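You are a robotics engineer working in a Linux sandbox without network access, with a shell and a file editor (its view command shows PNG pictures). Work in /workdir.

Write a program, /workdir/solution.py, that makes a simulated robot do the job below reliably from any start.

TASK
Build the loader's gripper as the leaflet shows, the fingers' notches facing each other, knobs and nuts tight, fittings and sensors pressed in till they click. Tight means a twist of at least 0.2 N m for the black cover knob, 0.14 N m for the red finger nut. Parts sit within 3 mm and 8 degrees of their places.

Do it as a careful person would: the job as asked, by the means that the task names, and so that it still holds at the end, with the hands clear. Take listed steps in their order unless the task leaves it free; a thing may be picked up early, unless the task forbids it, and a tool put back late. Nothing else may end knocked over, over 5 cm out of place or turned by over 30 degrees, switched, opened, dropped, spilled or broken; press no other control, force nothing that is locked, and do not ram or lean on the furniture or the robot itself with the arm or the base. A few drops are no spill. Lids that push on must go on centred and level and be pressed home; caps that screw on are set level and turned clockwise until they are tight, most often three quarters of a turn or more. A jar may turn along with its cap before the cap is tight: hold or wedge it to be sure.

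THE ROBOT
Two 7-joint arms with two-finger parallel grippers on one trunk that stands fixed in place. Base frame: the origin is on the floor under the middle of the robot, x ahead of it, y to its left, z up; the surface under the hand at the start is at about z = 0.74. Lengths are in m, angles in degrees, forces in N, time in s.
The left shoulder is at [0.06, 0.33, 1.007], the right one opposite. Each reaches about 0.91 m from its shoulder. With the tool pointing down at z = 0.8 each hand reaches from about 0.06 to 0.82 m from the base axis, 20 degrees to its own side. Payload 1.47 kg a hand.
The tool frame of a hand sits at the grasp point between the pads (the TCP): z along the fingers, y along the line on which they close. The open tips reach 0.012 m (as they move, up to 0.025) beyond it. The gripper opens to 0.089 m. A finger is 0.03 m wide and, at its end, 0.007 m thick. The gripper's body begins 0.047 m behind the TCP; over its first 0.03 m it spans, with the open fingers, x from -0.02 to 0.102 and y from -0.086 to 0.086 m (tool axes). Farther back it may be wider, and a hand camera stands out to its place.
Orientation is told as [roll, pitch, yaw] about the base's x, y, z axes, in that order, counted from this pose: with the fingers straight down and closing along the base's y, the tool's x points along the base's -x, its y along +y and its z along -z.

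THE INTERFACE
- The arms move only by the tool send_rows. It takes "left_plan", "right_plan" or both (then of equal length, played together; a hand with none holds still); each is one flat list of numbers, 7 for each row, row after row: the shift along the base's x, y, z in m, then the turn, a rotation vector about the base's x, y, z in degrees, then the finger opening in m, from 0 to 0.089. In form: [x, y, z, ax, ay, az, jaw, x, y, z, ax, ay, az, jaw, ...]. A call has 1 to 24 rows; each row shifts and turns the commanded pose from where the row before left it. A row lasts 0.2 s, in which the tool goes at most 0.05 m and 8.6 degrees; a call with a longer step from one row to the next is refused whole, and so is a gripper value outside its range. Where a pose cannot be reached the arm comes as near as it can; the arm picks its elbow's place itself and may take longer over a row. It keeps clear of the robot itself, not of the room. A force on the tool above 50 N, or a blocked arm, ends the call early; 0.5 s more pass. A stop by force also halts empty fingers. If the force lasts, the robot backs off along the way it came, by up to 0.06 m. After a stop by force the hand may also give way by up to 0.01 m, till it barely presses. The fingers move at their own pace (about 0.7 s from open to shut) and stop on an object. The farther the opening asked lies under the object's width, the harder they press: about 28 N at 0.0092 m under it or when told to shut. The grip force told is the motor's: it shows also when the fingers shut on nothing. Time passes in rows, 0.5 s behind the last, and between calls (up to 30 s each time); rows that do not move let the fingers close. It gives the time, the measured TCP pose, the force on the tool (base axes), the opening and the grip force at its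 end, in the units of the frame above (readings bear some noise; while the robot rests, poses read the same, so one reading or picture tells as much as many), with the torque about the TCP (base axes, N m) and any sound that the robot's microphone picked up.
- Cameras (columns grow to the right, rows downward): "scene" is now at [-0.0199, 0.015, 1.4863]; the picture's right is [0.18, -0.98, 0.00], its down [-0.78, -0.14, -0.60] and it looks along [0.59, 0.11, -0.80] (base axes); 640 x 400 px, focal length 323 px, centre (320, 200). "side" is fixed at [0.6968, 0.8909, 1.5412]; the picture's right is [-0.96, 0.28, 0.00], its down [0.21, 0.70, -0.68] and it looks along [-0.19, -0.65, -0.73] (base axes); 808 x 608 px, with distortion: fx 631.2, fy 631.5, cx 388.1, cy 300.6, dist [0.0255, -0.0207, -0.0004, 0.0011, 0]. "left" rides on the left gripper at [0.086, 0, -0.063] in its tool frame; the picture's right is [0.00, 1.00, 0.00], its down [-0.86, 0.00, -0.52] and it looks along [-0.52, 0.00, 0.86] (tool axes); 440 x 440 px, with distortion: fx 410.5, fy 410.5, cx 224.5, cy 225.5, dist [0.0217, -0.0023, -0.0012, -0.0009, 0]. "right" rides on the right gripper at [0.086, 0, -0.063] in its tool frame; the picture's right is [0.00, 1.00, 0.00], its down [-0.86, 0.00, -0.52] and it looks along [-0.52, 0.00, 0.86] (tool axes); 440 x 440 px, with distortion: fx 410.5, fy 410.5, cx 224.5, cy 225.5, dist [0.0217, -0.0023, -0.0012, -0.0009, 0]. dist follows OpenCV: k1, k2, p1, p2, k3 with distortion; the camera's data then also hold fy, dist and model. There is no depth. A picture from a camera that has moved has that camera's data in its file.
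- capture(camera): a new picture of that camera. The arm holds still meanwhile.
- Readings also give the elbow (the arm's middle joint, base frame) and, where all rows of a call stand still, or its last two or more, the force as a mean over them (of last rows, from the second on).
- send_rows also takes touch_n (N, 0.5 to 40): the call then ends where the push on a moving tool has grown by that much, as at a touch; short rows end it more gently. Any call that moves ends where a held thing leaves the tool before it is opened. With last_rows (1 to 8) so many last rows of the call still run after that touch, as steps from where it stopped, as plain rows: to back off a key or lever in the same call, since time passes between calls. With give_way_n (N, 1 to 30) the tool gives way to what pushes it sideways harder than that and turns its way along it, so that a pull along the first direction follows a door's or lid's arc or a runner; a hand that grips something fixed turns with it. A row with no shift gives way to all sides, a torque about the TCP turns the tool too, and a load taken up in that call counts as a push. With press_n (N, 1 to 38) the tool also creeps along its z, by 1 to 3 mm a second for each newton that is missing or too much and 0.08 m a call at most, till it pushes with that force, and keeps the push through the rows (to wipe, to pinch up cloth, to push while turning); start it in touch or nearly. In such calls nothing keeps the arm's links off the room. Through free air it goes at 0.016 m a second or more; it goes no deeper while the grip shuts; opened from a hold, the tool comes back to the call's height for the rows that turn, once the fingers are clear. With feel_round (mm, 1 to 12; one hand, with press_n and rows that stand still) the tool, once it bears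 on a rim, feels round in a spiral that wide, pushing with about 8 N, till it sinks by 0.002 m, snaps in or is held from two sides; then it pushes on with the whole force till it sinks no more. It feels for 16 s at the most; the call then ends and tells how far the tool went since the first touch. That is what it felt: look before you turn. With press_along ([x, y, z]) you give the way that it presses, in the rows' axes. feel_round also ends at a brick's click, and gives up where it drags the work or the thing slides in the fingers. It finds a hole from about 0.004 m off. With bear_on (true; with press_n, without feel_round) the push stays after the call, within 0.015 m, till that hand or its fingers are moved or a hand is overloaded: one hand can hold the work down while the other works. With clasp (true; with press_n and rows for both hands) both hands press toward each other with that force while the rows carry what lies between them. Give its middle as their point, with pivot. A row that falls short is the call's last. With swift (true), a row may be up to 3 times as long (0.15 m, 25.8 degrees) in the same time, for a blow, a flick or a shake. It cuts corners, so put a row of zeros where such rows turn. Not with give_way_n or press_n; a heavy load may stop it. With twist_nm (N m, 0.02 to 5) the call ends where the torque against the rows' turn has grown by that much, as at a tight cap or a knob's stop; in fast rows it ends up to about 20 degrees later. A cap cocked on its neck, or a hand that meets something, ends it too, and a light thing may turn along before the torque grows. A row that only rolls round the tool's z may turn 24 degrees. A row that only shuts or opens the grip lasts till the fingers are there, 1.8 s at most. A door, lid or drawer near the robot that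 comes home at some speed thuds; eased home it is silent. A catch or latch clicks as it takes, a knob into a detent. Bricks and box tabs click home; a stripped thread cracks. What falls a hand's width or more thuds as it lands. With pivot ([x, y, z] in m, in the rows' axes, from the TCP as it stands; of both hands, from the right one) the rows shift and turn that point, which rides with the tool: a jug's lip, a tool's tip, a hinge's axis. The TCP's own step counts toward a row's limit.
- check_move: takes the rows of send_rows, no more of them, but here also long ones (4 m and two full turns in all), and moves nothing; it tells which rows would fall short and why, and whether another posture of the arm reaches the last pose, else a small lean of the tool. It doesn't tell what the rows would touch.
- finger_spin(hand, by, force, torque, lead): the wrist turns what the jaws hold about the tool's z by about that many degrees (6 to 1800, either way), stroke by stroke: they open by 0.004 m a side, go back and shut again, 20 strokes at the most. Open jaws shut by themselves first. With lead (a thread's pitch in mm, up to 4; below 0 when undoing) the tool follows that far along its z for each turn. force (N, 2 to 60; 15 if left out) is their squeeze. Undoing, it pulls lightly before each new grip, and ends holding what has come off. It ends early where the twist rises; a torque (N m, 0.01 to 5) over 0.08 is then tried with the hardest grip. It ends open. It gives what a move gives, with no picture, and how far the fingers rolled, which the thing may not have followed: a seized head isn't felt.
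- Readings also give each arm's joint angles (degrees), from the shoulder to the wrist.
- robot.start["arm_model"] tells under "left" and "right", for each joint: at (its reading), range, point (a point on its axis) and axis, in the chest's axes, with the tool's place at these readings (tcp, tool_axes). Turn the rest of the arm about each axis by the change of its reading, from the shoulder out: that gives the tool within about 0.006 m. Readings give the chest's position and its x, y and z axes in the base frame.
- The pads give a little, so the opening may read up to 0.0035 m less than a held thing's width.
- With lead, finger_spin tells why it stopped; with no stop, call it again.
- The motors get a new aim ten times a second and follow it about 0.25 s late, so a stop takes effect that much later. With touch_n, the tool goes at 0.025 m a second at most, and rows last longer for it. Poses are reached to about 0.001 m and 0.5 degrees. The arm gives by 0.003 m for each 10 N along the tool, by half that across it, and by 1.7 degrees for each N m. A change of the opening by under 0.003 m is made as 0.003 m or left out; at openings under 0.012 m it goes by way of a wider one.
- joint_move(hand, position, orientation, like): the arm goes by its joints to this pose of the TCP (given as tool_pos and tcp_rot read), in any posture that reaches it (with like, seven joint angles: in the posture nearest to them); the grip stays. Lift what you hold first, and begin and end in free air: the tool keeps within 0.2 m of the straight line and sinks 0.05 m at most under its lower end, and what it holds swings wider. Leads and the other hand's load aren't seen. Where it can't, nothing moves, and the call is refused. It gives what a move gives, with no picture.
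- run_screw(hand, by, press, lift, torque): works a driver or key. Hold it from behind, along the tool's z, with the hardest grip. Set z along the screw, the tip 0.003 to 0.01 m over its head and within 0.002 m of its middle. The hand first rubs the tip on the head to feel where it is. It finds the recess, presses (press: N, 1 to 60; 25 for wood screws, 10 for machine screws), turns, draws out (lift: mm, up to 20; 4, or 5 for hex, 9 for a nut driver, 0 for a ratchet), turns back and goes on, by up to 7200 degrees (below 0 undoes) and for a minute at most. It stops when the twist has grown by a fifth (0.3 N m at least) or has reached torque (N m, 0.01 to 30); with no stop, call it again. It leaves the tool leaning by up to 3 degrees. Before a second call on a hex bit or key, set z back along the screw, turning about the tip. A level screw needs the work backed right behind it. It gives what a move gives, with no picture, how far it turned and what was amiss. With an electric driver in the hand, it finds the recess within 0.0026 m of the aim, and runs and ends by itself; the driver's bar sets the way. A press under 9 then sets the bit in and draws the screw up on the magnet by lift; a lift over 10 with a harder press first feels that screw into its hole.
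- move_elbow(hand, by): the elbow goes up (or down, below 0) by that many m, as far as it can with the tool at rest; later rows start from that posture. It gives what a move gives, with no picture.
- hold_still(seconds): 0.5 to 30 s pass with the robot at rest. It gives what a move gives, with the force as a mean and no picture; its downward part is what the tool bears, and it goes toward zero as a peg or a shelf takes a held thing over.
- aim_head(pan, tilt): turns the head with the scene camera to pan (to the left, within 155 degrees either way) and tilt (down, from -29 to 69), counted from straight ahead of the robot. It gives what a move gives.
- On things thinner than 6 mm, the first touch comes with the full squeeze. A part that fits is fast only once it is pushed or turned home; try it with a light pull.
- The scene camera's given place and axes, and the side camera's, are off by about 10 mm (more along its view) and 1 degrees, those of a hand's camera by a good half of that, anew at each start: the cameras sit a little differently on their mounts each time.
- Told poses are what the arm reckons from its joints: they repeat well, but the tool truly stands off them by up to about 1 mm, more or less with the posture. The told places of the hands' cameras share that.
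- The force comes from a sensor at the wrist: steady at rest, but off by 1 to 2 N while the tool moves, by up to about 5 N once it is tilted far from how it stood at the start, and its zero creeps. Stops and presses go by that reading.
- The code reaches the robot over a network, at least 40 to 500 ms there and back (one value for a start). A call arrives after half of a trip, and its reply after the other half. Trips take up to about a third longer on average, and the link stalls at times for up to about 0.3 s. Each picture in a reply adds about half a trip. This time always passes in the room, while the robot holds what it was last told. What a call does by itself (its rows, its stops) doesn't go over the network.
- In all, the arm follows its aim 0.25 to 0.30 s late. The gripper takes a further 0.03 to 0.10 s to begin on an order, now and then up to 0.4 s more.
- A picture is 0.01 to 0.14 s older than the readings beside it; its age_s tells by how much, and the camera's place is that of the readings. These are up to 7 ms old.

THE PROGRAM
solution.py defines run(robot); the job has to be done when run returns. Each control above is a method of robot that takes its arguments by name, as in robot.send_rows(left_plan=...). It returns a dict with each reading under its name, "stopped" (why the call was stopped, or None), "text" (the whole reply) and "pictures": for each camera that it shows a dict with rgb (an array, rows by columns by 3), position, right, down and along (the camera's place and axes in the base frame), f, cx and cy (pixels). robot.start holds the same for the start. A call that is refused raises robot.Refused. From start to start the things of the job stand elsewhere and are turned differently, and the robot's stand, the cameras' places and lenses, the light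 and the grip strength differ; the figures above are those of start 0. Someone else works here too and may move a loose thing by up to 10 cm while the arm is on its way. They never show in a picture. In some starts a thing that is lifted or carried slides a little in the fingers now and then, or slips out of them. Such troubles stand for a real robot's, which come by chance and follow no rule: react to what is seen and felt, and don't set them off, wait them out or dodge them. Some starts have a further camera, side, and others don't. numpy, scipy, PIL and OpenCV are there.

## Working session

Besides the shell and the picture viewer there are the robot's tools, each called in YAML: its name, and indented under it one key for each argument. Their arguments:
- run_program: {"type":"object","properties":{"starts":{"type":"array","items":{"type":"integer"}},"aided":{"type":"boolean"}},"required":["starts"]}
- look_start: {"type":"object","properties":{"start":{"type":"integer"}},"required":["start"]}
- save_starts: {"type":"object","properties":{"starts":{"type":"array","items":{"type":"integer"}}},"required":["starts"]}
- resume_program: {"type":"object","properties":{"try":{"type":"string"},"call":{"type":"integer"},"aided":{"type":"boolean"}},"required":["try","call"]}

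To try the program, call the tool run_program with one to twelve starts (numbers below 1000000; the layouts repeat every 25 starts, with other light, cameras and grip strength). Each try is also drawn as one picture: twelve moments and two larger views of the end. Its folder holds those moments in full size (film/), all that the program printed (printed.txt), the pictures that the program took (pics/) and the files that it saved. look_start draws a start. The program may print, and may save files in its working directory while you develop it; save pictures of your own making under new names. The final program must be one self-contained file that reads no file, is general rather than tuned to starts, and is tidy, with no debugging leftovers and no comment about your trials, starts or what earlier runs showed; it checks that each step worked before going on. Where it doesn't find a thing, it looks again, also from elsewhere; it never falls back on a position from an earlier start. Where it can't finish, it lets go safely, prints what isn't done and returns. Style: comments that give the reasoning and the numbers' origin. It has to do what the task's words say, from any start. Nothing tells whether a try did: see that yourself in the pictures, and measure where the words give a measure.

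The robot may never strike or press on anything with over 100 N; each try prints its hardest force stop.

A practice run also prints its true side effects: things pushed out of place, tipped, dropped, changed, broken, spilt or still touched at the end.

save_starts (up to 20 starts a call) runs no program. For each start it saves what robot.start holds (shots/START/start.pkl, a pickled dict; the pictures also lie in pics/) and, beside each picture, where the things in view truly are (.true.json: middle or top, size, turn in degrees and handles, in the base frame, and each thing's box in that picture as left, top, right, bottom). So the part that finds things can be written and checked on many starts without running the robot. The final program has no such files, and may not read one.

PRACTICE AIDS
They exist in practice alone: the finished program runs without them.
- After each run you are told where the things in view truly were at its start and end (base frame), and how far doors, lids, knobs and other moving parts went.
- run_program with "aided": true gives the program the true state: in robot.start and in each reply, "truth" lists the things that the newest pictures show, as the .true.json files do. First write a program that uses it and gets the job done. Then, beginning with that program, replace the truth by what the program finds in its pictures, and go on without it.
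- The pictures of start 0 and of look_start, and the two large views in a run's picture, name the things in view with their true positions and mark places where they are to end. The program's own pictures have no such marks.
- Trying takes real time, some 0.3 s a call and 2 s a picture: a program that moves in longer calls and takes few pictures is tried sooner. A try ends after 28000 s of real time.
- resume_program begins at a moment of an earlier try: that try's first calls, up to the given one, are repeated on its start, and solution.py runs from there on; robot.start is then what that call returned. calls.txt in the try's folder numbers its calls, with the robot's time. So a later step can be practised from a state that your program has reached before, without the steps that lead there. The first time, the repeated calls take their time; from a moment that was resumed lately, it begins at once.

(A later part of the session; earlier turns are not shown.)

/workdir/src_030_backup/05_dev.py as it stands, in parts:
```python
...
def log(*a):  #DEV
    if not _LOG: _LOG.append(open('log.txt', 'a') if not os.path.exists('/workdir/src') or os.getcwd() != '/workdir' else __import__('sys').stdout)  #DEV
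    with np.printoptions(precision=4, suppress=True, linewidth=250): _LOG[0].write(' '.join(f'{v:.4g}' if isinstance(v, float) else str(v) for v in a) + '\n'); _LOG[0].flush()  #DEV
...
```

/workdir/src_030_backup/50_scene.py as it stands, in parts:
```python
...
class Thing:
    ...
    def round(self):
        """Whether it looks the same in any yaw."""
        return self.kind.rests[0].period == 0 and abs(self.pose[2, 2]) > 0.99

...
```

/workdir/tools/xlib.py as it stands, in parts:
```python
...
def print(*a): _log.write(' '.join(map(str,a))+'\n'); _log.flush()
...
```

```bash
cd /workdir && grep -n -E "STEP|calibration|TROUBLE|sighting" runs/045_start173/log.txt | cut -c1-260; awk '/STEP 14/{f=1} f' runs/045_start173/log.txt | grep -v -E "joints|seen" | cut -c1-200 | head -110
```

```text
37:sighting right 0.8877
40:sighting right 0.8478
44:sighting right 0.8966
48:sighting left 0.8174
51:sighting left 0.7566
55:sighting left 0.7552
56:calibration [ 2.7614  0.2863  0.0095  0.0925 -0.9562  2.5277  4.6282  0.5856  0.0981 -0.1275  4.2465 -1.0115  0.1338 -0.1333 -0.1927 -0.1354] rms [0.2498 0.7099 0.4455 0.1733 0.4671 0.2509]
129:STEP 0 pinion at #41 call 40 real 78
171:STEP 1 left rack at #68 call 67 real 114
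210:STEP 2 right rack at #93 call 92 real 144
254:STEP 3 cover at #124 call 123 real 182
296:STEP 4 left knob at #151 call 150 real 223
384:STEP 5 right knob at #225 call 224 real 343
472:STEP 6 left riser at #299 call 298 real 459
519:STEP 7 right riser at #328 call 327 real 492
572:STEP 8 left notched finger at #364 call 363 real 534
627:STEP 9 right notched finger at #402 call 401 real 577
669:STEP 10 left nut at #429 call 428 real 613
771:STEP 11 right nut at #508 call 507 real 757
859:STEP 12 left fitting at #578 call 577 real 925
933:STEP 13 right fitting at #635 call 634 real 996
1022:STEP 14 left sensor at #705 call 704 real 1085
1154:TROUBLE the left sensor does not go in 
1318:TROUBLE the left sensor does not go in 
1330:TROUBLE the sensor slipped out of the fingers 
1447:STEP 15 right sensor at #992 call 991 real 1531
STEP 14 left sensor at #705 call 704 real 1085
    #706 t=1300.7 r 1  [570.6 123.2 859.7] [-0.2, -0.1, -105.2] e [-0.1 -0.7 -1.9] F [ 0.4  0.5 -0.5] Mz -0.01 w 0 [ 42  50   0  60   0  70 -33]
    #707 t=1302.5 r 1  [571.  123.9 860.8] [-0.1, 0.0, -105.2] e [ 0.3  0.  -0.8] F [ 0.1  0.5 -0.4] Mz -0.01 w 0.0887 [ 42  50   0  60   0  70 -33]
    camera right [ 0.1563  0.0823 -0.2488] [ 0.0067 -0.0388 -0.0455] [ 0.572   0.0172 -0.4944]
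    #713 pic right
  plan right 8.287 60 [0.5704 0.2299 0.758 ] 0.029
    #714 t=1313.5 r 1  [ 825.2 -157.8  866.4] [0.0, 30.9, -150.0] e [-0.1  0.4  0.4] F [-0.2  2.2  0.5] Mz -0.16 w 0.0287 [  7  52   6  68  10  31 -28]
    #718 t=1319.3 r 4  [ 844.7 -148.2  797.9] [0.1, 59.9, -145.5] e [-0.2  0.6  0.4] F [0.5 3.  1.8] Mz -0.29 w 0.0287 [-19  75  47  77 -10  -9 -46]
    #719 pic right
    pregrasp sensor 0.6552 [0.0853 1.0233 0.    ] 0.2394
    #720 t=1321.2 r 2  [ 845.3 -148.8  780.2] [0.3, 59.9, -145.4] e [-0.1 -0.2  0.7] F [0.4 2.7 2.1] Mz -0.27 w 0.0287 [-19  78  47  76 -11  -9 -47]
    #721 t=1323.5 r 7 {'touch_n': 5} [ 844.8 -147.6  767.5] [0.2, 59.9, -145.5] e [-0.4  0.1 -0. ] F [0.1 2.8 1.8] Mz -0.3 w 0.0287 [-19  80  48  74 -12 -10 -48]
    #722 t=1325.0 r 1  [ 844.6 -147.6  767.3] [0.2, 59.8, -145.5] e [-0.6  0.1 -0.2] F [0.3 2.8 1.8] Mz -0.28 w 0.0168 [-19  80  48  74 -12 -10 -48]
    #723 pic right
    load sensor 0.5753 [-0.6059 -0.3523  0.0786] [-0.0313 -0.0059  0.0786]
    #724 t=1327.0 r 2  [ 844.3 -147.9  797.4] [0.2, 59.8, -145.5] e [-0.9 -0.2 -0.2] F [0.4 3.1 1.4] Mz -0.31 w 0.0168 [-19  75  47  77 -10  -9 -46]
    #735 t=1342.0 r 2  [550.9 226.2 825. ] [0.3, -30.3, 10.4] e [-0.5 -0.1  0. ] F [-0.1  1.9  0.8] Mz -0.15 w 0.0168 [  59   50  -10   77  -24   34 -119]
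    #736 pic right
    free sensor 0.7207 0.758 [-0.8906 -0.0139  0.6095] [-0.0649  0.0808  0.0382] 
    load sensor 0.7207 [-0.0673 -0.0041 -0.0064] [-0.0112 -0.0005  0.0066]
    error [-2.3273  2.7102 -0.5594] [ 0.0983 -0.0586  0.039 ] (np.float64(0.3106363926777124), 261)
    #737 t=1343.9 r 1  [548.8 228.8 818.8] [0.3, -30.3, 10.4] e [-0.2 -0.1  0.5] F [0.2 1.6 0.6] Mz -0.14 w 0.0168 [  60   50  -10   76  -24   33 -118]
    #738 t=1344.9 r 1  [548.4 228.7 814.3] [0.3, -30.3, 10.4] e [-0.6 -0.2  0.5] F [0.  1.7 0.4] Mz -0.13 w 0.0168 [  60   51  -10   76  -24   33 -118]
    #739 pic right
    free sensor 0.6981 0.7341 [-1.019  -0.0507  0.814 ] [-0.0229 -0.8466  0.015 ] 
    load sensor 0.6981 [-0.0549  0.0295  0.0198] [-0.0137 -0.0044  0.0073]
    #740 t=1347.8 r 22 {'touch_n': 4} [549.7 229.3 812.9] [0.3, -30.2, 10.3] e [ 0.1  0.3 16.7] F [-0.1  1.9  1.3] Mz -0.17 w 0.0168 [  59   51  -10   76  -24   33 -118] stopped in row 7 (right hand):
    left 4 [-8.0179  0.344  -0.    ] 14.57 [-0.1  1.9  1.3]
    #741 t=1350.9 r 21 {'touch_n': 10} [549.7 229.6 812.8] [0.5, -30.6, 10.2] e [ 0.   0.3 16.7] F [0.5 2.1 1.4] Mz -0.14 w 0.0168 [  59   51  -10   76  -24   32 -117] stopped in row 12 (right hand): 
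    left 10 [-8.0132  0.6386 -0.    ] 14.47 [0.5 2.1 1.4]
    #742 t=1354.5 r 21 {'touch_n': 12} [549.9 229.1 812.8] [0.7, -30.3, 9.5] e [ 0.2 -0.5 16.8] F [0.4 1.8 1.6] Mz -0.14 w 0.0168 [  59   51  -10   76  -24   33 -117] stopped in row 14 (right hand): t
    left 12 [-8.107   0.1109 -0.    ] 14.47 [0.4 1.8 1.6]
    #743 t=1355.7 r 1  [549.9 228.7 823.2] [0.1, -29.8, 9.8] e [ 0.  -0.4 -1.1] F [0.3 1.6 0.4] Mz -0.13 w 0.0168 [  59   50   -9   75  -24   35 -118]
    #744 pic right
    free sensor 0.7392 0.7611 [-0.6633 -0.0731  0.4212] [-0.0266  0.2522  0.0178] 
    load sensor 0.7392 [-0.1047 -0.0486 -0.0176] [-0.0029 -0.0075  0.0028]
    error [-2.1557  2.7693 -0.7995] [ 0.1089 -0.0443  0.0159] (np.float64(0.28989873483203865), 277)
    #745 t=1357.5 r 1  [548.5 228.3 817.6] [0.2, -29.8, 10.4] e [-0.5 -0.6 -0.5] F [0.  1.8 0.5] Mz -0.14 w 0.0168 [  59   50   -9   76  -24   34 -118]
    #746 t=1358.6 r 1  [548.3 228.6 813.4] [-0.4, -29.8, 10.7] e [-0.7 -0.3 -0.2] F [0.4 1.9 0.7] Mz -0.15 w 0.0168 [  59   51   -9   76  -24   34 -118]
    #747 pic right
    free sensor 0.707 0.76 [-0.3547  0.0615  0.4841] [-0.0024 -3.637  -0.0007] 
    load sensor 0.707 [-0.044   0.0444  0.0247] [-0.0015 -0.0048 -0.0001]
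    #748 t=1361.0 r 22 {'touch_n': 4} [549.2 230.  812.9] [-0.3, -29.9, 10.6] e [-0.4  0.5 16.9] F [0.  1.8 1.4] Mz -0.15 w 0.0168 [  59   52   -9   75  -24   34 -118] stopped in row 5 (right hand): t
    left 4 [-7.7626  1.0818 -0.    ] 14.8 [0.  1.8 1.4]
    #749 t=1364.4 r 21 {'touch_n': 10} [549.1 230.  812.7] [0.7, -30.8, 10.1] e [-0.1  0.  16.6] F [0.5 1.9 1.7] Mz -0.13 w 0.0168 [  59   51  -10   77  -25   32 -117] stopped in row 13 (right hand): 
    left 10 [-7.5768  1.0987 -0.    ] 14.6 [0.5 1.9 1.7]
    #750 t=1368.0 r 21 {'touch_n': 12} [549.7 229.9 812.9] [0.2, -29.9, 10.1] e [ 0.6 -0.1 17. ] F [0.  2.  1.6] Mz -0.14 w 0.0168 [  58   51   -9   75  -25   34 -118] stopped in row 13 (right hand): 
    left 12 [-8.1725  0.894  -0.    ] 14.8 [0.  2.  1.6]
    #751 t=1369.2 r 1  [548.5 228.7 823.6] [0.2, -29.8, 10.1] e [-1.2 -1.2 -0.5] F [0.4 1.9 0.5] Mz -0.15 w 0.0168 [  58   50   -8   76  -25   35 -118]
    #752 pic right
    free sensor 0.7437 0.7507 [-0.6756 -0.0723  0.4374] [-0.0082  0.695   0.0071] 
    load sensor 0.7437 [-0.0676 -0.0448 -0.0085] [ 0.0022 -0.0046 -0.0003]
    error [-2.2923  2.9615 -0.7871] [ 0.1074 -0.0469  0.0222] (np.float64(0.30218719185084353), 277)
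    #753 t=1371.0 r 1  [549.9 229.7 817.7] [0.3, -29.9, 10.1] e [-0.9  0.2 -0.4] F [0.  1.5 0.7] Mz -0.13 w 0.0168 [  58   51   -8   76  -25   34 -118]
    #754 t=1372.1 r 1  [549.8 229.3 813.1] [0.2, -29.9, 10.1] e [-1.  -0.2 -0.5] F [0.  1.6 0.6] Mz -0.13 w 0.0168 [  58   51   -8   75  -25   34 -118]
    #755 pic right
    free sensor 0.7483 0.7457 [-0.8758  0.0267  0.7764] [ 0.0142 -1.9554 -0.0091] 
    load sensor 0.7483 [-0.0209  0.0569  0.0251] [ 0.0023 -0.0022 -0.0026]
    #756 t=1374.8 r 22 {'touch_n': 4} [551.2 229.8 812.8] [0.2, -29.9, 10.1] e [-0.7  0.  16.8] F [0.3 1.6 1.4] Mz -0.13 w 0.0168 [  58   52   -8   75  -25   34 -118] stopped in row 6 (right hand): th
    left 4 [-7.8324  0.2364 -0.    ] 14.73 [0.3 1.6 1.4]
    #757 t=1377.9 r 21 {'touch_n': 10} [551.5 230.2 812.7] [0.2, -30.4, 10.1] e [ 0.3  0.4 16.7] F [0.1 1.8 1.5] Mz -0.14 w 0.0168 [  58   52   -9   75  -26   34 -117] stopped in row 12 (right hand): 
    left 10 [-8.0981  0.5757 -0.    ] 14.63 [0.1 1.8 1.5]
    #758 t=1381.4 r 21 {'touch_n': 12} [552.2 229.8 812.7] [0.6, -30.6, 10.2] e [ 0.7 -0.4 16.8] F [0.  1.9 1.5] Mz -0.16 w 0.0168 [  58   51   -8   76  -26   33 -117] stopped in row 13 (right hand): 
    left 12 [-8.6324  0.0569 -0.    ] 14.63 [0.  1.9 1.5]
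    #759 t=1382.6 r 1  [550.7 229.4 823.2] [0.5, -30.1, 10.3] e [-1.5 -0.4 -0.9] F [0.1 1.8 0.6] Mz -0.15 w 0.0168 [  58   50   -8   76  -25   34 -118]
    #760 pic right
    free sensor 0.731 0.7365 [-0.5746 -0.0577  0.3822] [-0.0239  0.9109  0.0158] 
    load sensor 0.731 [-0.0279 -0.0304 -0.0057] [-0.0036 -0.0027  0.0028]
    error [-2.1816  2.6087 -0.6726] [ 0.1008 -0.0494  0.0237] (np.float64(0.2974502406126471), 274)
    #761 t=1384.5 r 2  [546.2 227.9 818.1] [0.0, -30.1, 10.5] e [-0.7 -0.5 -0.1] F [0.1 1.5 0.3] Mz -0.12 w 0.0168 [  58   50   -8   77  -26   34 -117]
    #762 t=1385.6 r 1  [546.  228.1 813.7] [0.0, -30.1, 10.5] e [-0.9 -0.3  0. ] F [0.1 1.7 0.8] Mz -0.13 w 0.0168 [  58   50   -8   77  -26   34 -117]
    #763 pic right
    free sensor 0.7052 0.7483 [-1.1566 -0.0137  0.9684] [ 0.0047 -1.6951 -0.0023] 
    load sensor 0.7052 [-0.0104  0.0045  0.0207] [ 0.0032 -0.0002 -0.0019]
    #764 t=1388.3 r 22 {'touch_n': 4} [547.1 228.8 812.9] [0.0, -30.1, 10.5] e [-0.7 -0.1 16.8] F [0.1 1.5 1.5] Mz -0.12 w 0.0168 [  58   51   -8   76  -26   34 -117] stopped in row 6 (right hand): th
    left 4 [-7.6797  0.4445 -0.    ] 14.74 [0.1 1.5 1.5]
    #765 t=1391.6 r 21 {'touch_n': 10} [547.2 228.7 812.9] [0.7, -30.1, 9.6] e [ 0.1 -0.1 16.8] F [-0.1  1.1  2.2] Mz -0.16 w 0.0168 [  58   51   -8   77  -26   33 -116] stopped in row 12 (right hand)
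    left 10 [-7.7495  0.3282 -0.    ] 14.74 [-0.1  1.1  2.2]
    #766 t=1395.1 r 21 {'touch_n': 12} [547.1 229.4 813. ] [0.1, -30.2, 10.4] e [-0.1  0.7 16.9] F [0.2 1.6 1.3] Mz -0.16 w 0.0168 [  58   51   -8   76  -26   34 -116] stopped in row 14 (right hand): 
    left 12 [-7.8215  1.0353 -0.    ] 14.84 [0.2 1.6 1.3]
    #767 t=1396.3 r 1  [546.6 228.4 823.5] [0.1, -30.1, 10.3] e [-0.5 -1.  -0.7] F [0.  1.8 0.7] Mz -0.15 w 0.0168 [  58   50   -7   76  -26   34 -117]
    #768 pic right
    free sensor 0.7725 0.7747 [-0.3602 -0.051   0.218 ] [-0.0082  0.6048  0.0065] 
    load sensor 0.7725 [-0.0235 -0.0355 -0.0104] [0.0009 0.0006 0.0003]
    error [-2.2908  2.9557 -1.0099] [ 0.122  -0.0366  0.0138] (np.float64(0.32433824958873386), 277)
    #769 t=1398.1 r 1  [548.5 225.9 817.5] [0.1, -30.2, 10.4] e [-0.6 -1.2 -0.3] F [0.  1.6 0.6] Mz -0.13 w 0.0168 [  58   50   -8   77  -27   34 -117]
    #770 t=1399.1 r 1  [548.6 225.6 813. ] [0.1, -30.2, 10.4] e [-0.5 -1.5 -0.3] F [0.  1.8 0.6] Mz -0.15 w 0.0168 [  58   50   -8   77  -27   33 -116]
    #771 pic right
    free sensor 0.7688 0.777 [-0.1742  0.0468  0.3255] [ 0.0152 -3.2354 -0.0091] 
    load sensor 0.7688 [0.0032 0.0307 0.0121] [ 0.0041  0.0038 -0.0031]
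    #772 t=1401.5 r 22 {'touch_n': 4} [549.6 228.4 813. ] [0.1, -30.1, 10.4] e [ 0.2 -0.3 17.3] F [-0.1  1.5  1.2] Mz -0.15 w 0.0168 [  58   51   -7   76  -27   34 -117] stopped in row 5 (right hand):
    left 4 [-8.3032  1.2397 -0.    ] 15.18 [-0.1  1.5  1.2]
    #773 t=1404.8 r 22 {'touch_n': 10} [549.7 227.7 812.6] [0.3, -30.7, 10.3] e [ 0.1 -0.7 17.2] F [0.3 1.9 1.5] Mz -0.14 w 0.0168 [  58   51   -8   77  -27   33 -116] stopped in row 13 (right hand): 
    left 10 [-8.0805  0.5311 -0.    ] 14.78 [0.3 1.9 1.5]
    #774 t=1408.4 r 21 {'touch_n': 12} [550.  228.1 812.8] [0.4, -29.9, 9.6] e [ 0.3  0.4 17. ] F [-0.6  1.6  2.2] Mz -0.16 w 0.0168 [  57   51   -7   76  -27   34 -116] stopped in row 14 (right hand)
    left 12 [-8.4972  0.872  -0.    ] 14.98 [-0.6  1.6  2.2]
    #775 t=1409.6 r 1  [549.  227.4 823.8] [0.4, -29.9, 10.0] e [-1.  -0.7 -0. ] F [-0.1  2.2  0.4] Mz -0.17 w 0.0168 [  57   50   -7   76  -27   35 -117]
    #776 pic right
    free sensor 0.7551 0.7671 [-0.4102 -0.063   0.2506] [-0.0192  0.9161  0.0132] 
    load sensor 0.7551 [-0.013 -0.05  -0.005] [0.0009 0.0037 0.0006]
    error [1.8989 1.2983 1.7998] [ 0.0397 -0.0266  0.0585] (np.float64(0.851134039584862), 214)
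    #777 t=1411.4 r 1  [551.4 229.6 820.7] [0.4, -29.9, 10.7] e [-1.1  0.1  0. ] F [0.  1.6 0.4] Mz -0.14 w 0.0168 [  57   50   -6   75  -27   34 -118]
    #778 t=1412.5 r 1  [551.3 229.5 816.3] [0.4, -29.9, 10.6] e [-1.2  0.   0.1] F [0.  1.9 0.3] Mz -0.15 w 0.0168 [  57   51   -6   75  -27   34 -117]
    #779 pic right
    free sensor 0.7586 0.7672 [-0.1525  0.0403  0.0765] [-0.0098  0.6247  0.0044] 
    load sensor 0.7586 [-0.0003  0.0367  0.0105] [ 0.0009  0.0054 -0.0014]
    #780 t=1415.7 r 22 {'touch_n': 4} [553.1 229.8 813. ] [0.5, -30.1, 10.5] e [-0.6 -0.  14.4] F [0.3 2.1 1.2] Mz -0.15 w 0.0168 [  57   51   -6   75  -27   34 -117] stopped in row 9 (right hand): th
    left 4 [-6.7528  0.2663 -0.    ] 12.34 [0.3 2.1 1.2]
    #781 t=1419.1 r 18 {'touch_n': 10} [553.4 230.2 813. ] [0.3, -30.3, 10.1] e [ 0.3  0.4 14.4] F [0.4 2.2 2.1] Mz -0.16 w 0.0168 [  57   52   -7   75  -27   34 -116] stopped in row 13 (right hand): 
    left 10 [-7.0693  0.6058 -0.    ] 12.34 [0.4 2.2 2.1]
```

```bash
cd /workdir && cat > tools/errs.py <<'E'
import glob,re,sys,numpy as np
rows=[]
for f in sorted(glob.glob('runs/*/log.txt')):
    if int(f.split('/')[1][:3])<int(sys.argv[1]): continue
    step=None;n=None
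    for l in open(f):
        if l.startswith('STEP'): step=l.split(' at ')[0]
        m=re.match(r'\s+#(\d+) pic (\w+)',l)
        if m: n=int(m[1]); hand=m[2]
        m=re.match(r'\s+error \[(.*?)\] \[(.*?)\] \(np.float64\((.*?)\), (\d+)',l)
        if m: rows.append((f,step,n,hand,np.array(m[1].split(),float),float(m[3]),int(m[4])))
s=np.array([r[5] for r in rows]); e=np.array([r[4] for r in rows])
print(len(rows),np.histogram(s,np.arange(0,1.01,.05))[0])
good=s>.6
print('good errors pct',np.percentile(np.abs(e[good]),[50,90,99,100],axis=0))
for r in rows:
    if r[5]<.55: print(r[0].split('/')[1],r[1],r[2],r[3],r[4].round(1),round(r[5],2),r[6])
E
python3 tools/errs.py 24 | head -120
```

```text
3019 [256  11  28   9   3   4   8   2   0   4   6  10  33  92 192 427 587 594
 513 240]
good errors pct [[0.3835   0.32465  0.14455 ]
 [0.91837  0.90978  0.4435  ]
 [1.599006 1.499868 0.834861]
 [2.3611   3.7543   1.7998  ]]
025_start100 STEP 3 cover 140 left [-0.5 -0.3  0.4] 0.13 552
025_start101 STEP 3 cover 184 left [-1.   0.2  1.4] 0.11 524
025_start101 STEP 7 right riser 458 right [-0.5  0.3  0.8] 0.54 206
025_start103 STEP 3 cover 169 left [-1.  -0.2  0.3] 0.15 480
025_start104 STEP 3 cover 167 left [-0.4  0.   0.1] 0.1 493
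025_start104 STEP 12 left fitting 789 left [ 0. -0.  0.] 0.0 0
025_start104 STEP 12 left fitting 789 left [ 0. -0.  0.] 0.0 0
025_start104 STEP 12 left fitting 789 left [ 0. -0.  0.] 0.0 0
025_start104 STEP 12 left fitting 861 right [0.7 0.4 0.2] 0.51 157
025_start105 STEP 3 cover 152 left [-0.2  0.2  0.3] 0.12 505
025_start106 STEP 3 cover 151 left [0.5 0.1 0. ] 0.13 500
025_start106 STEP 13 right fitting 784 left [ 0.3 -1.   0.2] 0.49 199
025_start108 STEP 3 cover 168 left [ 0.2  0.1 -0. ] 0.09 502
025_start108 STEP 4 left knob 209 left [ 0. -0.  0.] 0.0 0
025_start108 STEP 4 left knob 209 left [ 0. -0.  0.] 0.0 0
025_start108 STEP 4 left knob 217 left [ 0. -0.  0.] 0.0 0
025_start108 STEP 4 left knob 217 left [ 0. -0.  0.] 0.0 0
025_start108 STEP 4 left knob 217 left [ 0. -0.  0.] 0.0 0
025_start109 STEP 3 cover 144 left [ 0.1 -0.2  0.8] 0.14 479
025_start77 STEP 3 cover 148 left [-0.5  0.5  0.7] 0.24 512
025_start82 STEP 3 cover 193 right [-0.  0.  0.] 0.0 0
025_start82 STEP 3 cover 193 right [-0.  0.  0.] 0.0 0
025_start82 STEP 3 cover 193 right [-0.  0.  0.] 0.0 0
025_start82 STEP 3 cover 218 left [-0.5 -0.  -0.1] 0.14 540
025_start82 STEP 4 left knob 293 left [-0.  0.  0.] 0.0 0
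025_start82 STEP 4 left knob 293 left [-0.  0.  0.] 0.0 0
025_start82 STEP 4 left knob 293 left [-0.  0.  0.] 0.0 0
025_start82 STEP 5 right knob 512 left [-0. -0.  0.] 0.0 0
025_start82 STEP 5 right knob 512 left [-0. -0.  0.] 0.0 0
025_start82 STEP 5 right knob 512 left [-0. -0.  0.] 0.0 0
025_start98 STEP 3 cover 144 left [-0.7 -0.1 -0.2] 0.14 526
025_start99 STEP 3 cover 212 left [ 0.3 -0.3 -0.2] 0.08 561
025_start99 STEP 10 left nut 601 left [ 0. -0.  0.] 0.0 0
026_start103 STEP 3 cover 43 right [-0.  0.  0.] 0.0 0
026_start103 STEP 3 cover 66 right [ 0.5 -0.1 -0. ] 0.09 512
027_start110 STEP 0 pinion 173 right [0. 0. 0.] 0.0 0
027_start110 STEP 0 pinion 173 right [0. 0. 0.] 0.0 0
027_start110 STEP 2 right rack 386 left [0. 0. 0.] 0.0 0
027_start110 STEP 2 right rack 386 left [0. 0. 0.] 0.0 0
027_start110 STEP 3 cover 467 left [0. 0. 0.] 0.0 0
027_start110 STEP 3 cover 501 right [0. 0. 0.] 0.0 0
027_start110 STEP 3 cover 501 right [0. 0. 0.] 0.0 0
027_start110 STEP 3 cover 526 left [-0.3 -0.4 -0.1] 0.09 536
027_start110 STEP 7 right riser 929 left [0. 0. 0.] 0.0 0
027_start110 STEP 7 right riser 929 left [0. 0. 0.] 0.0 0
027_start110 STEP 7 right riser 929 left [0. 0. 0.] 0.0 0
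027_start110 STEP 11 right nut 1231 right [ 0. -0.  0.] 0.0 0
027_start110 STEP 11 right nut 1231 right [ 0. -0.  0.] 0.0 0
027_start110 STEP 11 right nut 1231 right [ 0. -0.  0.] 0.0 0
027_start110 STEP 11 right nut 1259 right [ 0. -0.  0.] 0.0 0
027_start110 STEP 11 right nut 1284 right [ 0. -0.  0.] 0.0 0
027_start110 STEP 11 right nut 1284 right [ 0. -0.  0.] 0.0 0
027_start110 STEP 11 right nut 1284 right [ 0. -0.  0.] 0.0 0
027_start110 STEP 11 right nut 1313 right [ 0. -0.  0.] 0.0 0
027_start110 STEP 11 right nut 1337 right [ 0. -0.  0.] 0.0 0
027_start110 STEP 11 right nut 1337 right [ 0. -0.  0.] 0.0 0
027_start110 STEP 11 right nut 1337 right [ 0. -0.  0.] 0.0 0
027_start110 STEP 11 right nut 1369 right [ 0. -0.  0.] 0.0 0
027_start110 STEP 11 right nut 1393 right [ 0. -0.  0.] 0.0 0
027_start110 STEP 11 right nut 1393 right [ 0. -0.  0.] 0.0 0
027_start110 STEP 11 right nut 1393 right [ 0. -0.  0.] 0.0 0
027_start110 STEP 11 right nut 1422 right [ 0. -0.  0.] 0.0 0
027_start110 STEP 11 right nut 1447 right [ 0. -0.  0.] 0.0 0
027_start110 STEP 11 right nut 1447 right [ 0. -0.  0.] 0.0 0
027_start110 STEP 11 right nut 1447 right [ 0. -0.  0.] 0.0 0
027_start110 STEP 11 right nut 1475 right [ 0. -0.  0.] 0.0 0
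027_start110 STEP 11 right nut 1512 right [ 0. -0.  0.] 0.0 0
027_start110 STEP 11 right nut 1512 right [ 0. -0.  0.] 0.0 0
027_start110 STEP 11 right nut 1512 right [ 0. -0.  0.] 0.0 0
027_start110 STEP 11 right nut 1579 right [ 0. -0.  0.] 0.0 0
027_start110 STEP 11 right nut 1579 right [ 0. -0.  0.] 0.0 0
027_start110 STEP 11 right nut 1579 right [ 0. -0.  0.] 0.0 0
027_start110 STEP 11 right nut 1647 right [ 0. -0.  0.] 0.0 0
027_start110 STEP 11 right nut 1647 right [ 0. -0.  0.] 0.0 0
027_start110 STEP 11 right nut 1647 right [ 0. -0.  0.] 0.0 0
027_start110 STEP 11 right nut 1716 right [ 0. -0.  0.] 0.0 0
027_start110 STEP 11 right nut 1716 right [ 0. -0.  0.] 0.0 0
027_start110 STEP 11 right nut 1716 right [ 0. -0.  0.] 0.0 0
027_start110 STEP 11 right nut 1784 right [ 0. -0.  0.] 0.0 0
027_start110 STEP 11 right nut 1784 right [ 0. -0.  0.] 0.0 0
027_start110 STEP 11 right nut 1784 right [ 0. -0.  0.] 0.0 0
027_start110 STEP 11 right nut 1851 right [ 0. -0.  0.] 0.0 0
027_start110 STEP 11 right nut 1851 right [ 0. -0.  0.] 0.0 0
027_start110 STEP 11 right nut 1851 right [ 0. -0.  0.] 0.0 0
027_start110 STEP 11 right nut 1923 right [ 0. -0.  0.] 0.0 0
027_start110 STEP 11 right nut 1923 right [ 0. -0.  0.] 0.0 0
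027_start110 STEP 11 right nut 1923 right [ 0. -0.  0.] 0.0 0
027_start110 STEP 11 right nut 1990 right [ 0. -0.  0.] 0.0 0
027_start110 STEP 11 right nut 1990 right [ 0. -0.  0.] 0.0 0
027_start110 STEP 11 right nut 1990 right [ 0. -0.  0.] 0.0 0
027_start110 STEP 11 right nut 2075 right [ 0. -0.  0.] 0.0 0
027_start110 STEP 11 right nut 2075 right [ 0. -0.  0.] 0.0 0
027_start110 STEP 11 right nut 2075 right [ 0. -0.  0.] 0.0 0
027_start110 STEP 11 right nut 2103 right [ 0. -0.  0.] 0.0 0
027_start110 STEP 11 right nut 2103 right [ 0. -0.  0.] 0.0 0
027_start110 STEP 11 right nut 2103 right [ 0. -0.  0.] 0.0 0
027_start110 STEP 13 right fitting 2316 left [ 0.1 -1.1  0.5] 0.48 208
027_start110 STEP 15 right sensor 2529 left [ 0. -0.  0.] 0.0 0
027_start110 STEP 15 right sensor 2529 left [ 0. -0.  0.] 0.0 0
027_start110 STEP 15 right sensor 2529 left [ 0. -0.  0.] 0.0 0
027_start111 STEP 1 left rack 172 left [0. 0. 0.] 0.0 0
027_start111 STEP 1 left rack 172 left [0. 0. 0.] 0.0 0
027_start111 STEP 1 left rack 207 right [0. 0. 0.] 0.0 0
027_start111 STEP 1 left rack 207 right [0. 0. 0.] 0.0 0
027_start111 STEP 1 left rack 207 right [0. 0. 0.] 0.0 0
027_start111 STEP 3 cover 377 right [0. 0. 0.] 0.0 0
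027_start111 STEP 3 cover 377 right [0. 0. 0.] 0.0 0
027_start111 STEP 3 cover 401 left [ 0.4 -0.1  0.5] 0.13 548
027_start111 STEP 12 left fitting 1084 left [0. 0. 0.] 0.0 0
027_start111 STEP 12 left fitting 1084 left [0. 0. 0.] 0.0 0
027_start113 STEP 0 pinion 115 left [0. 0. 0.] 0.0 0
027_start113 STEP 0 pinion 115 left [0. 0. 0.] 0.0 0
027_start113 STEP 0 pinion 115 left [0. 0. 0.] 0.0 0
027_start113 STEP 3 cover 305 right [0. 0. 0.] 0.0 0Traceback (most recent call last):
  File "/workdir/tools/errs.py", line 17, in <module>
    if r[5]<.55: print(r[0].split('/')[1],r[1],r[2],r[3],r[4].round(1),round(r[5],2),r[6])
                 ~~~~~^^^^^^^^^^^^^^^^^^^^^^^^^^^^^^^^^^^^^^^^^^^^^^^^^^^^^^^^^^^^^^^^^^^^
BrokenPipeError: [Errno 32] Broken pipe
```

```bash
cd /workdir && cat src/30_view.py | sed -n 60,152p; sed -n 1,110p src/40_see.py
```

```text
    def project(self, points, camera=None):
        local = apply(inverse(self.pose if camera is None else camera), points)
        xy = np.clip(local[..., :2] / np.maximum(local[..., 2:], 0.01), -1.5, 1.5)
        x, y = xy[..., 0], xy[..., 1]
        k1, k2, p1, p2, k3 = self.dist
        r2 = x * x + y * y
        gain = 1 + r2 * (k1 + r2 * (k2 + r2 * k3))
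        bent = np.stack([x * gain + 2 * p1 * x * y + p2 * (r2 + 2 * x * x),
                         y * gain + 2 * p2 * x * y + p1 * (r2 + 2 * y * y)], -1)
        return bent * self.focal + self.centre

    def on_level(self, pixels, z):
        """Where the rays through these pixels meet the level z."""
        K = np.array([[self.focal[0], 0, self.centre[0]], [0, self.focal[1], self.centre[1]], [0, 0, 1]])
        xy = cv2.undistortPoints(np.asarray(pixels, float).reshape(-1, 1, 2), K, self.dist).reshape(-1, 2)
        rays = np.c_[xy, np.ones(len(xy))] @ self.pose[:3, :3].T
        return self.eye + rays * ((z - self.eye[2]) / np.minimum(rays[:, 2:], -0.01))

    def shows(self, pixels, border=3):
        height, width = self.blocked.shape
        u, v = np.moveaxis(np.round(pixels).astype(int), -1, 0)
        inside = (u >= border) & (u < width - border) & (v >= border) & (v < height - border)
        return inside & ~self.blocked[np.clip(v, 0, height - 1), np.clip(u, 0, width - 1)]

    def sample(self, image, pixels):
        pixels = pixels.astype(np.float32)
        return cv2.remap(image, pixels[..., 0], pixels[..., 1], cv2.INTER_LINEAR, borderMode=cv2.BORDER_REPLICATE)


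def facing(normals):
    """Which layer of a view's contrast belongs to each edge normal."""
    return np.round(np.degrees(np.arctan2(normals[..., 1], normals[..., 0])) / 22.5).astype(int) % 8


RAY_STEPS = np.r_[np.arange(0.7, 8, 0.8), np.arange(8, 70, 2.5)] * MM


def rays_to(eye, points):
    return points[:, None] + unit(eye - points)[:, None] * RAY_STEPS[:, None]


def visible_edges(view, shape, T, others=()):
    """Edge points of the shape at pose T that the view shows, with their normals in the picture."""
    eye = apply(inverse(T), view.eye)
    points, tangents = shape.edges(eye)
    pixels = view.project(apply(T, points))
    along = view.project(apply(T, points + tangents * MM)) - pixels
    seen = view.shows(pixels) & (np.linalg.norm(along, axis=1) > 0.25)
    rays = rays_to(eye, points[seen])
    hidden = shape.contains(rays).any(1)
    for other, other_pose in others:
        hidden |= other.contains(apply(inverse(other_pose) @ T, rays)).any(1)
    seen[seen] = ~hidden
    return seen, points[seen], pixels[seen], unit(along[seen][:, ::-1] * (1, -1))


def find_edges(view, pixels, normals, reach):
    """For each point, the offset along its normal to the likeliest edge, and a weight of 0 to 1."""
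    if not len(pixels):
        return np.zeros(0), np.zeros(0)
    offsets = np.arange(-np.ceil(reach) - 1.5, np.ceil(reach) + 2, 0.5)
    lines = pixels[:, None] + normals[:, None] * offsets[:, None]
    sideways = normals[:, None, ::-1] * (1, -1)
    profile = sum(view.sample(view.tone, lines + k * sideways) for k in (-1, 0, 1)) / 3
    slope = np.linalg.norm(profile[:, 2:] - profile[:, :-2], axis=2)
    offsets = offsets[1:-1]
    before, middle, after = slope[:, :-2], slope[:, 1:-1], slope[:, 2:]
    strength = middle ** 2 / (middle ** 2 + FAINT ** 2)
    merit = (middle >= before) * (middle > after) * strength * middle ** 0.3
    merit *= np.exp(-0.5 * (offsets[1:-1] / (0.7 * reach)) ** 2)
    rows, best = np.arange(len(pixels)), merit.argmax(1)
    a, b, c = before[rows, best], middle[rows, best], after[rows, best]
    found = offsets[1:-1][best] + 0.25 * np.clip((a - c) / np.minimum(a - 2 * b + c, -1e-6), -1, 1)
    clear = view.shows(pixels + normals * found[:, None])
    return found, strength[rows, best] * (merit[rows, best] > 0) * clear


def tip_reach(width):
    """How far the fingertips stand beyond the TCP: they swing on links 55 mm long."""
    return (np.sqrt(55.0 ** 2 - (width / MM / 2 - 9) ** 2) - 29.8) * MM


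def finger_boxes(width):
    """(low, high) corners, in the tool frame, of the boxes that make up the two fingers."""
    tip, pad = tip_reach(width) / MM, width / MM / 2
    boxes = [((-15.5, pad, tip - 42), (15.5, pad + 7, tip)),
             ((-10, pad + 7, tip - 42), (10, pad + 14, tip - 10)),
             ((-14, pad + 2, tip - 56), (14, pad + 21, tip - 37))]
    return [np.array(box) * (1, side, 1) * MM for box in boxes for side in (-1, 1)]


def box_corners(box):
    return np.array(list(itertools.product(*box.T)))


def edge_slopes(view, points, normals, frame):
    """Pixels that each edge point moves along its normal, per mm and degree that `frame` moves."""
    pixels = view.project(points)
    moved = [view.project(apply(nudged(frame, 0.01 * step) @ inverse(frame), points)) for step in np.eye(6)]
    return ((np.array(moved) - pixels) * normals).sum(2).T / 0.01


def robust_step(slopes, offsets, weights, reach, so_far, slack):
    """One least-squares step that discounts stray edges and stays within about `slack` of the guess."""
    free = slack > 0
    slopes = slopes * free
    prior = np.diag(1 / np.where(free, slack, 1.0) ** 2)
    step = np.zeros(len(slack))
    # Neighbouring points err alike, so all together count as 40 that are good to a pixel.
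    weights = weights * min(1.0, 40 / max(weights.sum(), 1.0))
    for _ in range(6):
        w = weights / (1 + ((offsets - slopes @ step) / (0.35 * reach)) ** 2)
        step = np.linalg.solve(slopes.T @ (slopes * w[:, None]) + prior, slopes.T @ (w * offsets) - prior @ so_far)
    return step


def support_of(view, shape, T, others=()):
    """The share of the shape's visible edges that the picture bears out, and their number."""
    _, _, pixels, normals = visible_edges(view, shape, T, others)
    offsets, weights = find_edges(view, pixels, normals, 2.0)
    return (weights * np.exp(-0.5 * (offsets / 1.2) ** 2)).sum() / max(len(pixels), 1), len(pixels)


def fit(view, shape, T, frame, slack, reach, others=()):
    """Moves a shape from pose T onto its edges in the view.

    `slack` tells how far it may be off, in mm along and degrees about the axes
    of `frame`; `reach` is how far (m) edges are first searched for.
    """
    six, local = np.zeros(6), inverse(frame) @ T
    first = reach * view.focal[0] / np.linalg.norm(frame[:3, 3] - view.eye)
    for reach in np.r_[np.geomspace(max(first, 2.0), 2.0, 5), 1.5, 1.5]:
        _, points, pixels, normals = visible_edges(view, shape, T, others)
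        slopes = edge_slopes(view, apply(T, points), normals, nudged(frame, six))
        six += robust_step(slopes, *find_edges(view, pixels, normals, reach), reach, six, np.array(slack, float))
        T = nudged(frame, six) @ local
    return T


def slides(view, shape, T, reach, depths=(0,)):
    """The few shifts, up to `reach` across the line of sight and by one of the `depths`
    along it, that lay most of a shape's edges on edges."""
    found = []
    for depth in depths:
        moved = shifted(T, depth * view.pose[:3, 2])
        _, points, pixels, normals = visible_edges(view, shape, moved)
        if len(points):
            pixel = (apply(moved, points.mean(0)) - view.eye) @ view.pose[:3, 2] / view.focal[0]
            n = int(np.ceil(reach / pixel))
            layers = np.pad(view.contrast, ((0, 0), (n, n), (n, n)))
            score = sum(layers[k, v:v + 2 * n + 1, u:u + 2 * n + 1]
                        for k, (u, v) in zip(facing(normals), np.round(pixels).astype(int))) / len(points)
            found += [(score[v, u], view.pose[:3, :3] @ ((u - n) * pixel, (v - n) * pixel, depth))
                      for v, u in np.argwhere(score == ndimage.maximum_filter(score, 5))]
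    return [shift for _, shift in sorted(found, key=lambda entry: -entry[0])[:3]]


def best_fit(view, shape, T, frame, slack, reach, starts, others=()):
    """Fits from several first guesses (nudges of `frame`); gives the best support and its pose."""
    fits = []
    for six in starts:
        moved = nudged(frame, six)
        found = fit(view, shape, moved @ inverse(frame) @ T, moved, slack, reach, others)
        fits.append((support_of(view, shape, found, others)[0], found))
    best = max(support for support, _ in fits)
    return next(entry for entry in fits if entry[0] > best - 0.02)  # among equals, the earlier guess


# --------------------------------------------------------------------------
# Finding things by colour and outline
# --------------------------------------------------------------------------

def colour_masks(rgb):
    """Sorts pixels by colour. Logarithms, taken relative to the green mat, cancel the
    brightness and colour cast of the camera. The limits lie halfway between the kit's colours:
    by hue (degrees), depth (distance from grey) and shade (against the mat)."""
    red, green, blue = np.moveaxis(np.log(cv2.GaussianBlur(rgb.astype(np.float32), (0, 0), 0.7) + 6), -1, 0)
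    u, v = red - green, blue - green
    mat = (u + v < -0.2) & (np.abs(u - v) < 0.4) & (green > 3.6)
    if mat.sum() < 500:
        raise Trouble("the mat is out of sight")
    for _ in range(2):
        u0, v0 = np.median(u[mat]), np.median(v[mat])
        mat = np.hypot(u - u0, v - v0) < 0.13
    shade = green - np.median(green[mat])
    u, v = u - u0 - 0.23, v - v0 - 0.17  # grey lies this far from the mat's green
    depth, hue = np.hypot(u, v), np.degrees(np.arctan2(v, u))
    # Glare clips the channels at 255: grey then loses the camera's cast, and orange turns as yellow as brass.
    glare, bleached = rgb[..., 0] > 245, rgb.min(2) > 225
    yellowed = glare & (v < -0.15) & ~bleached
    mat &= ~glare
    grey = (depth < 0.17) & ~mat | bleached
    return {
        "mat": mat,
        "grey": grey | (depth < 0.3) & (hue > 45) & ~mat,  # the body's slate is a little blue
        "light": grey & (shade > 0),
        "dark": grey & (shade < -0.1) | (shade < -1.1) & (depth < 0.35),
        "red": (depth > 0.35) & (hue > -28) & (hue < 20),
        "orange": (depth > 0.4) & (hue > -67) & (hue <= -28) | yellowed,
        "brass": ((depth > 0.35) | (depth > 0.12) & (shade > 0.3)) & (hue > -105) & (hue <= -67) | yellowed,
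        "blue": (depth > 0.35) & (hue > 105),
        "wood": (depth > 0.17) & (depth < 0.7) & (hue > -85) & (hue < -30) | yellowed,
    }
```

```bash
cd /workdir && sed -n 95,244p src/60_arm.py
```

```text
ROW_SHIFT, ROW_TURN, CALL_ROWS = 0.048, 8.4, 24  # just under the limits of send_rows
WIDE_OPEN = 0.089


class Arm:
    def __init__(self, robot, hand):
        self.robot, self.hand = robot, hand
        self.side = 1 if hand == "left" else -1
        self.kinematics = Kinematics(robot.start, hand)
        self.mount = np.eye(4)
        self.offset = np.zeros(3)  # of the tool's readings against the camera's told places, about 0.5 mm
        self.pairs = []  # for each picture, the tool's pose as read and the camera's as told
        self.clicked = False
        self.read(robot.start)
        self.aim = self.tool  # the commanded pose, from which the next row counts
        self.jaw = min(self.width, WIDE_OPEN)
        self.load = None  # the Load that the hand holds

    def read(self, reply):
        roll, pitch, yaw = reply[f"{self.hand}_tcp_rot"]
        self.tool = pose(reply[f"{self.hand}_tool_pos"] + self.offset, tool_axes(yaw, pitch, roll))
        self.joints = np.array(reply[f"{self.hand}_joint angles"])
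        self.force = np.array(reply[f"{self.hand}_contact_force"])
        self.moment = np.array(reply[f"{self.hand}_moment"])
        self.width = reply[f"{self.hand}_gripper_width"]
        self.reply = reply
        self.clicked |= any(line.startswith("heard") and ("snap" in line or "click" in line)
                            for line in reply["text"].splitlines())

    @property
    def gripping(self):
        """Whether something keeps the fingers wider than they are told."""
        return self.width > self.jaw + 2.5 * MM

    def arrive(self, reply, aim):
        """Takes in the reply to a move toward `aim`; True if a stop ended it early."""
        self.read(reply)
        self.aim = aim  #DEV
        log_reply(self, *self.note)  #DEV
        self.aim = self.tool if reply["stopped"] else aim
        if self.load and not self.gripping:
            raise Trouble(f"the {self.load.kind.name} slipped out of the fingers")
        return bool(reply["stopped"])

    def play(self, poses, jaw=None, **options):
        """Sends one row for each pose; True if a stop ended them early."""
        self.jaw = self.jaw if jaw is None else float(np.clip(jaw, 0, WIDE_OPEN))
        for first in range(0, len(poses), CALL_ROWS):
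            plan, last = [], self.aim
            for T in poses[first:first + CALL_ROWS]:
                plan += [*(T[:3, 3] - last[:3, 3]), *turn_vector(T[:3, :3] @ last[:3, :3].T), self.jaw]
                last = T
            self.note = (len(plan) // 7, options)  #DEV
            if self.arrive(self.robot.send_rows(**{f"{self.hand}_plan": [float(v) for v in plan]}, **options), last):
                return True
        return False

    def line(self, start, end, shift=ROW_SHIFT, angle=ROW_TURN):
        """Poses in even steps along the straight way from start to end."""
        distance, rotation = apart(start, end)
        n = int(max(1, np.ceil(distance / shift), np.ceil(rotation / angle)))
        vector = turn_vector(end[:3, :3] @ start[:3, :3].T)
        return [pose(start[:3, 3] + (end[:3, 3] - start[:3, 3]) * k / n, turn(vector * k / n) @ start[:3, :3])
                for k in range(1, n + 1)]

    def move(self, target, shift=ROW_SHIFT, **options):
        return self.play(self.line(self.aim, target, shift), **options)

    def rise(self, height, **options):
        return self.move(shifted(self.aim, height * UP), 0.015, **options)

    def set_jaw(self, opening):
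        self.play([self.aim], opening)

    def corrected(self, target):
        """Friction leaves the tool up to 1 mm off its aim; this is the aim that makes up for it."""
        return shifted(target, (self.aim - self.tool)[:3, 3] * (1, 1, 0))

    def expect(self, target):
        if self.reply["stopped"]:
            raise Trouble(f"the {self.hand} arm was stopped: {self.reply['stopped']}")
        if apart(self.tool, target)[0] > 6 * MM:
            raise Trouble(f"the {self.hand} arm fell short")

    def follow(self, path, jaw=None, shift=ROW_SHIFT):
        """Follows a path through free air in as few rows as their limits allow."""
        fine, last = [], self.aim
        for T in path:
            fine += self.line(last, T, shift / 4, ROW_TURN / 4)
            last = T
        rows = [self.aim]
        for T, following in zip(fine, fine[1:]):
            distance, angle = apart(rows[-1], following)
            if distance > shift or angle > ROW_TURN:
                rows.append(T)
        self.play(rows[1:] + [last], jaw)
        self.expect(last)

    def move_by_joints(self, target, like):
        """False if the robot refuses the move."""
        angles = Rotation.from_matrix(target[:3, :3] @ DOWN_TOOL).as_euler("xyz", degrees=True)
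        try:
            reply = self.robot.joint_move(hand=self.hand, position=(target[:3, 3] - self.offset).tolist(),
                                          orientation=angles.tolist(), like=like.tolist())
        except self.robot.Refused:  #FINAL
        except self.robot.Refused as e:  #DEV
            log("joint_move refused", self.hand, target[:3, 3], angles, like, e)  #DEV
            return False
        self.note = ("joints", like.round())  #DEV
        self.arrive(reply, target)
        self.expect(target)
        return True

    def follow_postures(self, path, postures):
        """Follows a path by the joints, in legs that stay within 5 mm of it. In rows the arm picks
        its own posture, and may flip its wrist or its elbow on the way."""
        wanted, start = self.kinematics.probes(postures), 0
        while start < len(path) - 1:
            for end in range(len(path) - 1, start, -1):
                straight = self.kinematics.probes(np.linspace(postures[start], postures[end], 4 * (end - start) + 1))
                misses = np.linalg.norm(wanted[start:end + 1, None] - straight, axis=3).max(2).min(1)
                if misses.max() < 5 * MM:
                    break
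            if not self.move_by_joints(path[end], postures[end]):
                self.follow(path[start + 1:end + 1], shift=0.03)
            start = end

    def steady(self, told):
        """Takes the tool's pose from the camera's told one, which scatters less than the readings.

        Where the camera sits on the hand is known only to some mm; least squares over all pictures tell it.
        """
        self.pairs.append((shifted(self.tool, -self.offset), told))
        tools, cameras = np.transpose(self.pairs, (1, 0, 2, 3))
        # A last row asks for no offset, which decides the matter while the hand has hardly turned.
        rows = [np.c_[axes, np.eye(3)] for axes in [*tools[:, :3, :3], np.zeros((3, 3))]]
        gaps = np.r_[(cameras - tools)[:, :3, 3].ravel(), 0, 0, 0]
        place, self.offset = np.split(np.linalg.lstsq(np.concatenate(rows), gaps, rcond=None)[0], 2)
        axes = Rotation.from_matrix(tools[:, :3, :3].transpose(0, 2, 1) @ cameras[:, :3, :3]).mean().as_matrix()
        self.tool = told @ inverse(pose(place, axes))
        if len(self.pairs) % 20 == 9: log("    camera", self.hand, (place - CAMERA[:3, 3]) * 1000, turn_vector(axes @ CAMERA[:3, :3].T), self.offset * 1000)  #DEV

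    def look(self):
        picture = self.robot.capture(camera=self.hand)["pictures"][self.hand]
        self.steady(told_pose(picture))
        view = View(picture, self.mount, self.tool, self.width)  #DEV
        log_view(self, view)  #DEV
        return view  #DEV
        return View(picture, self.mount, self.tool, self.width)  #FINAL
```

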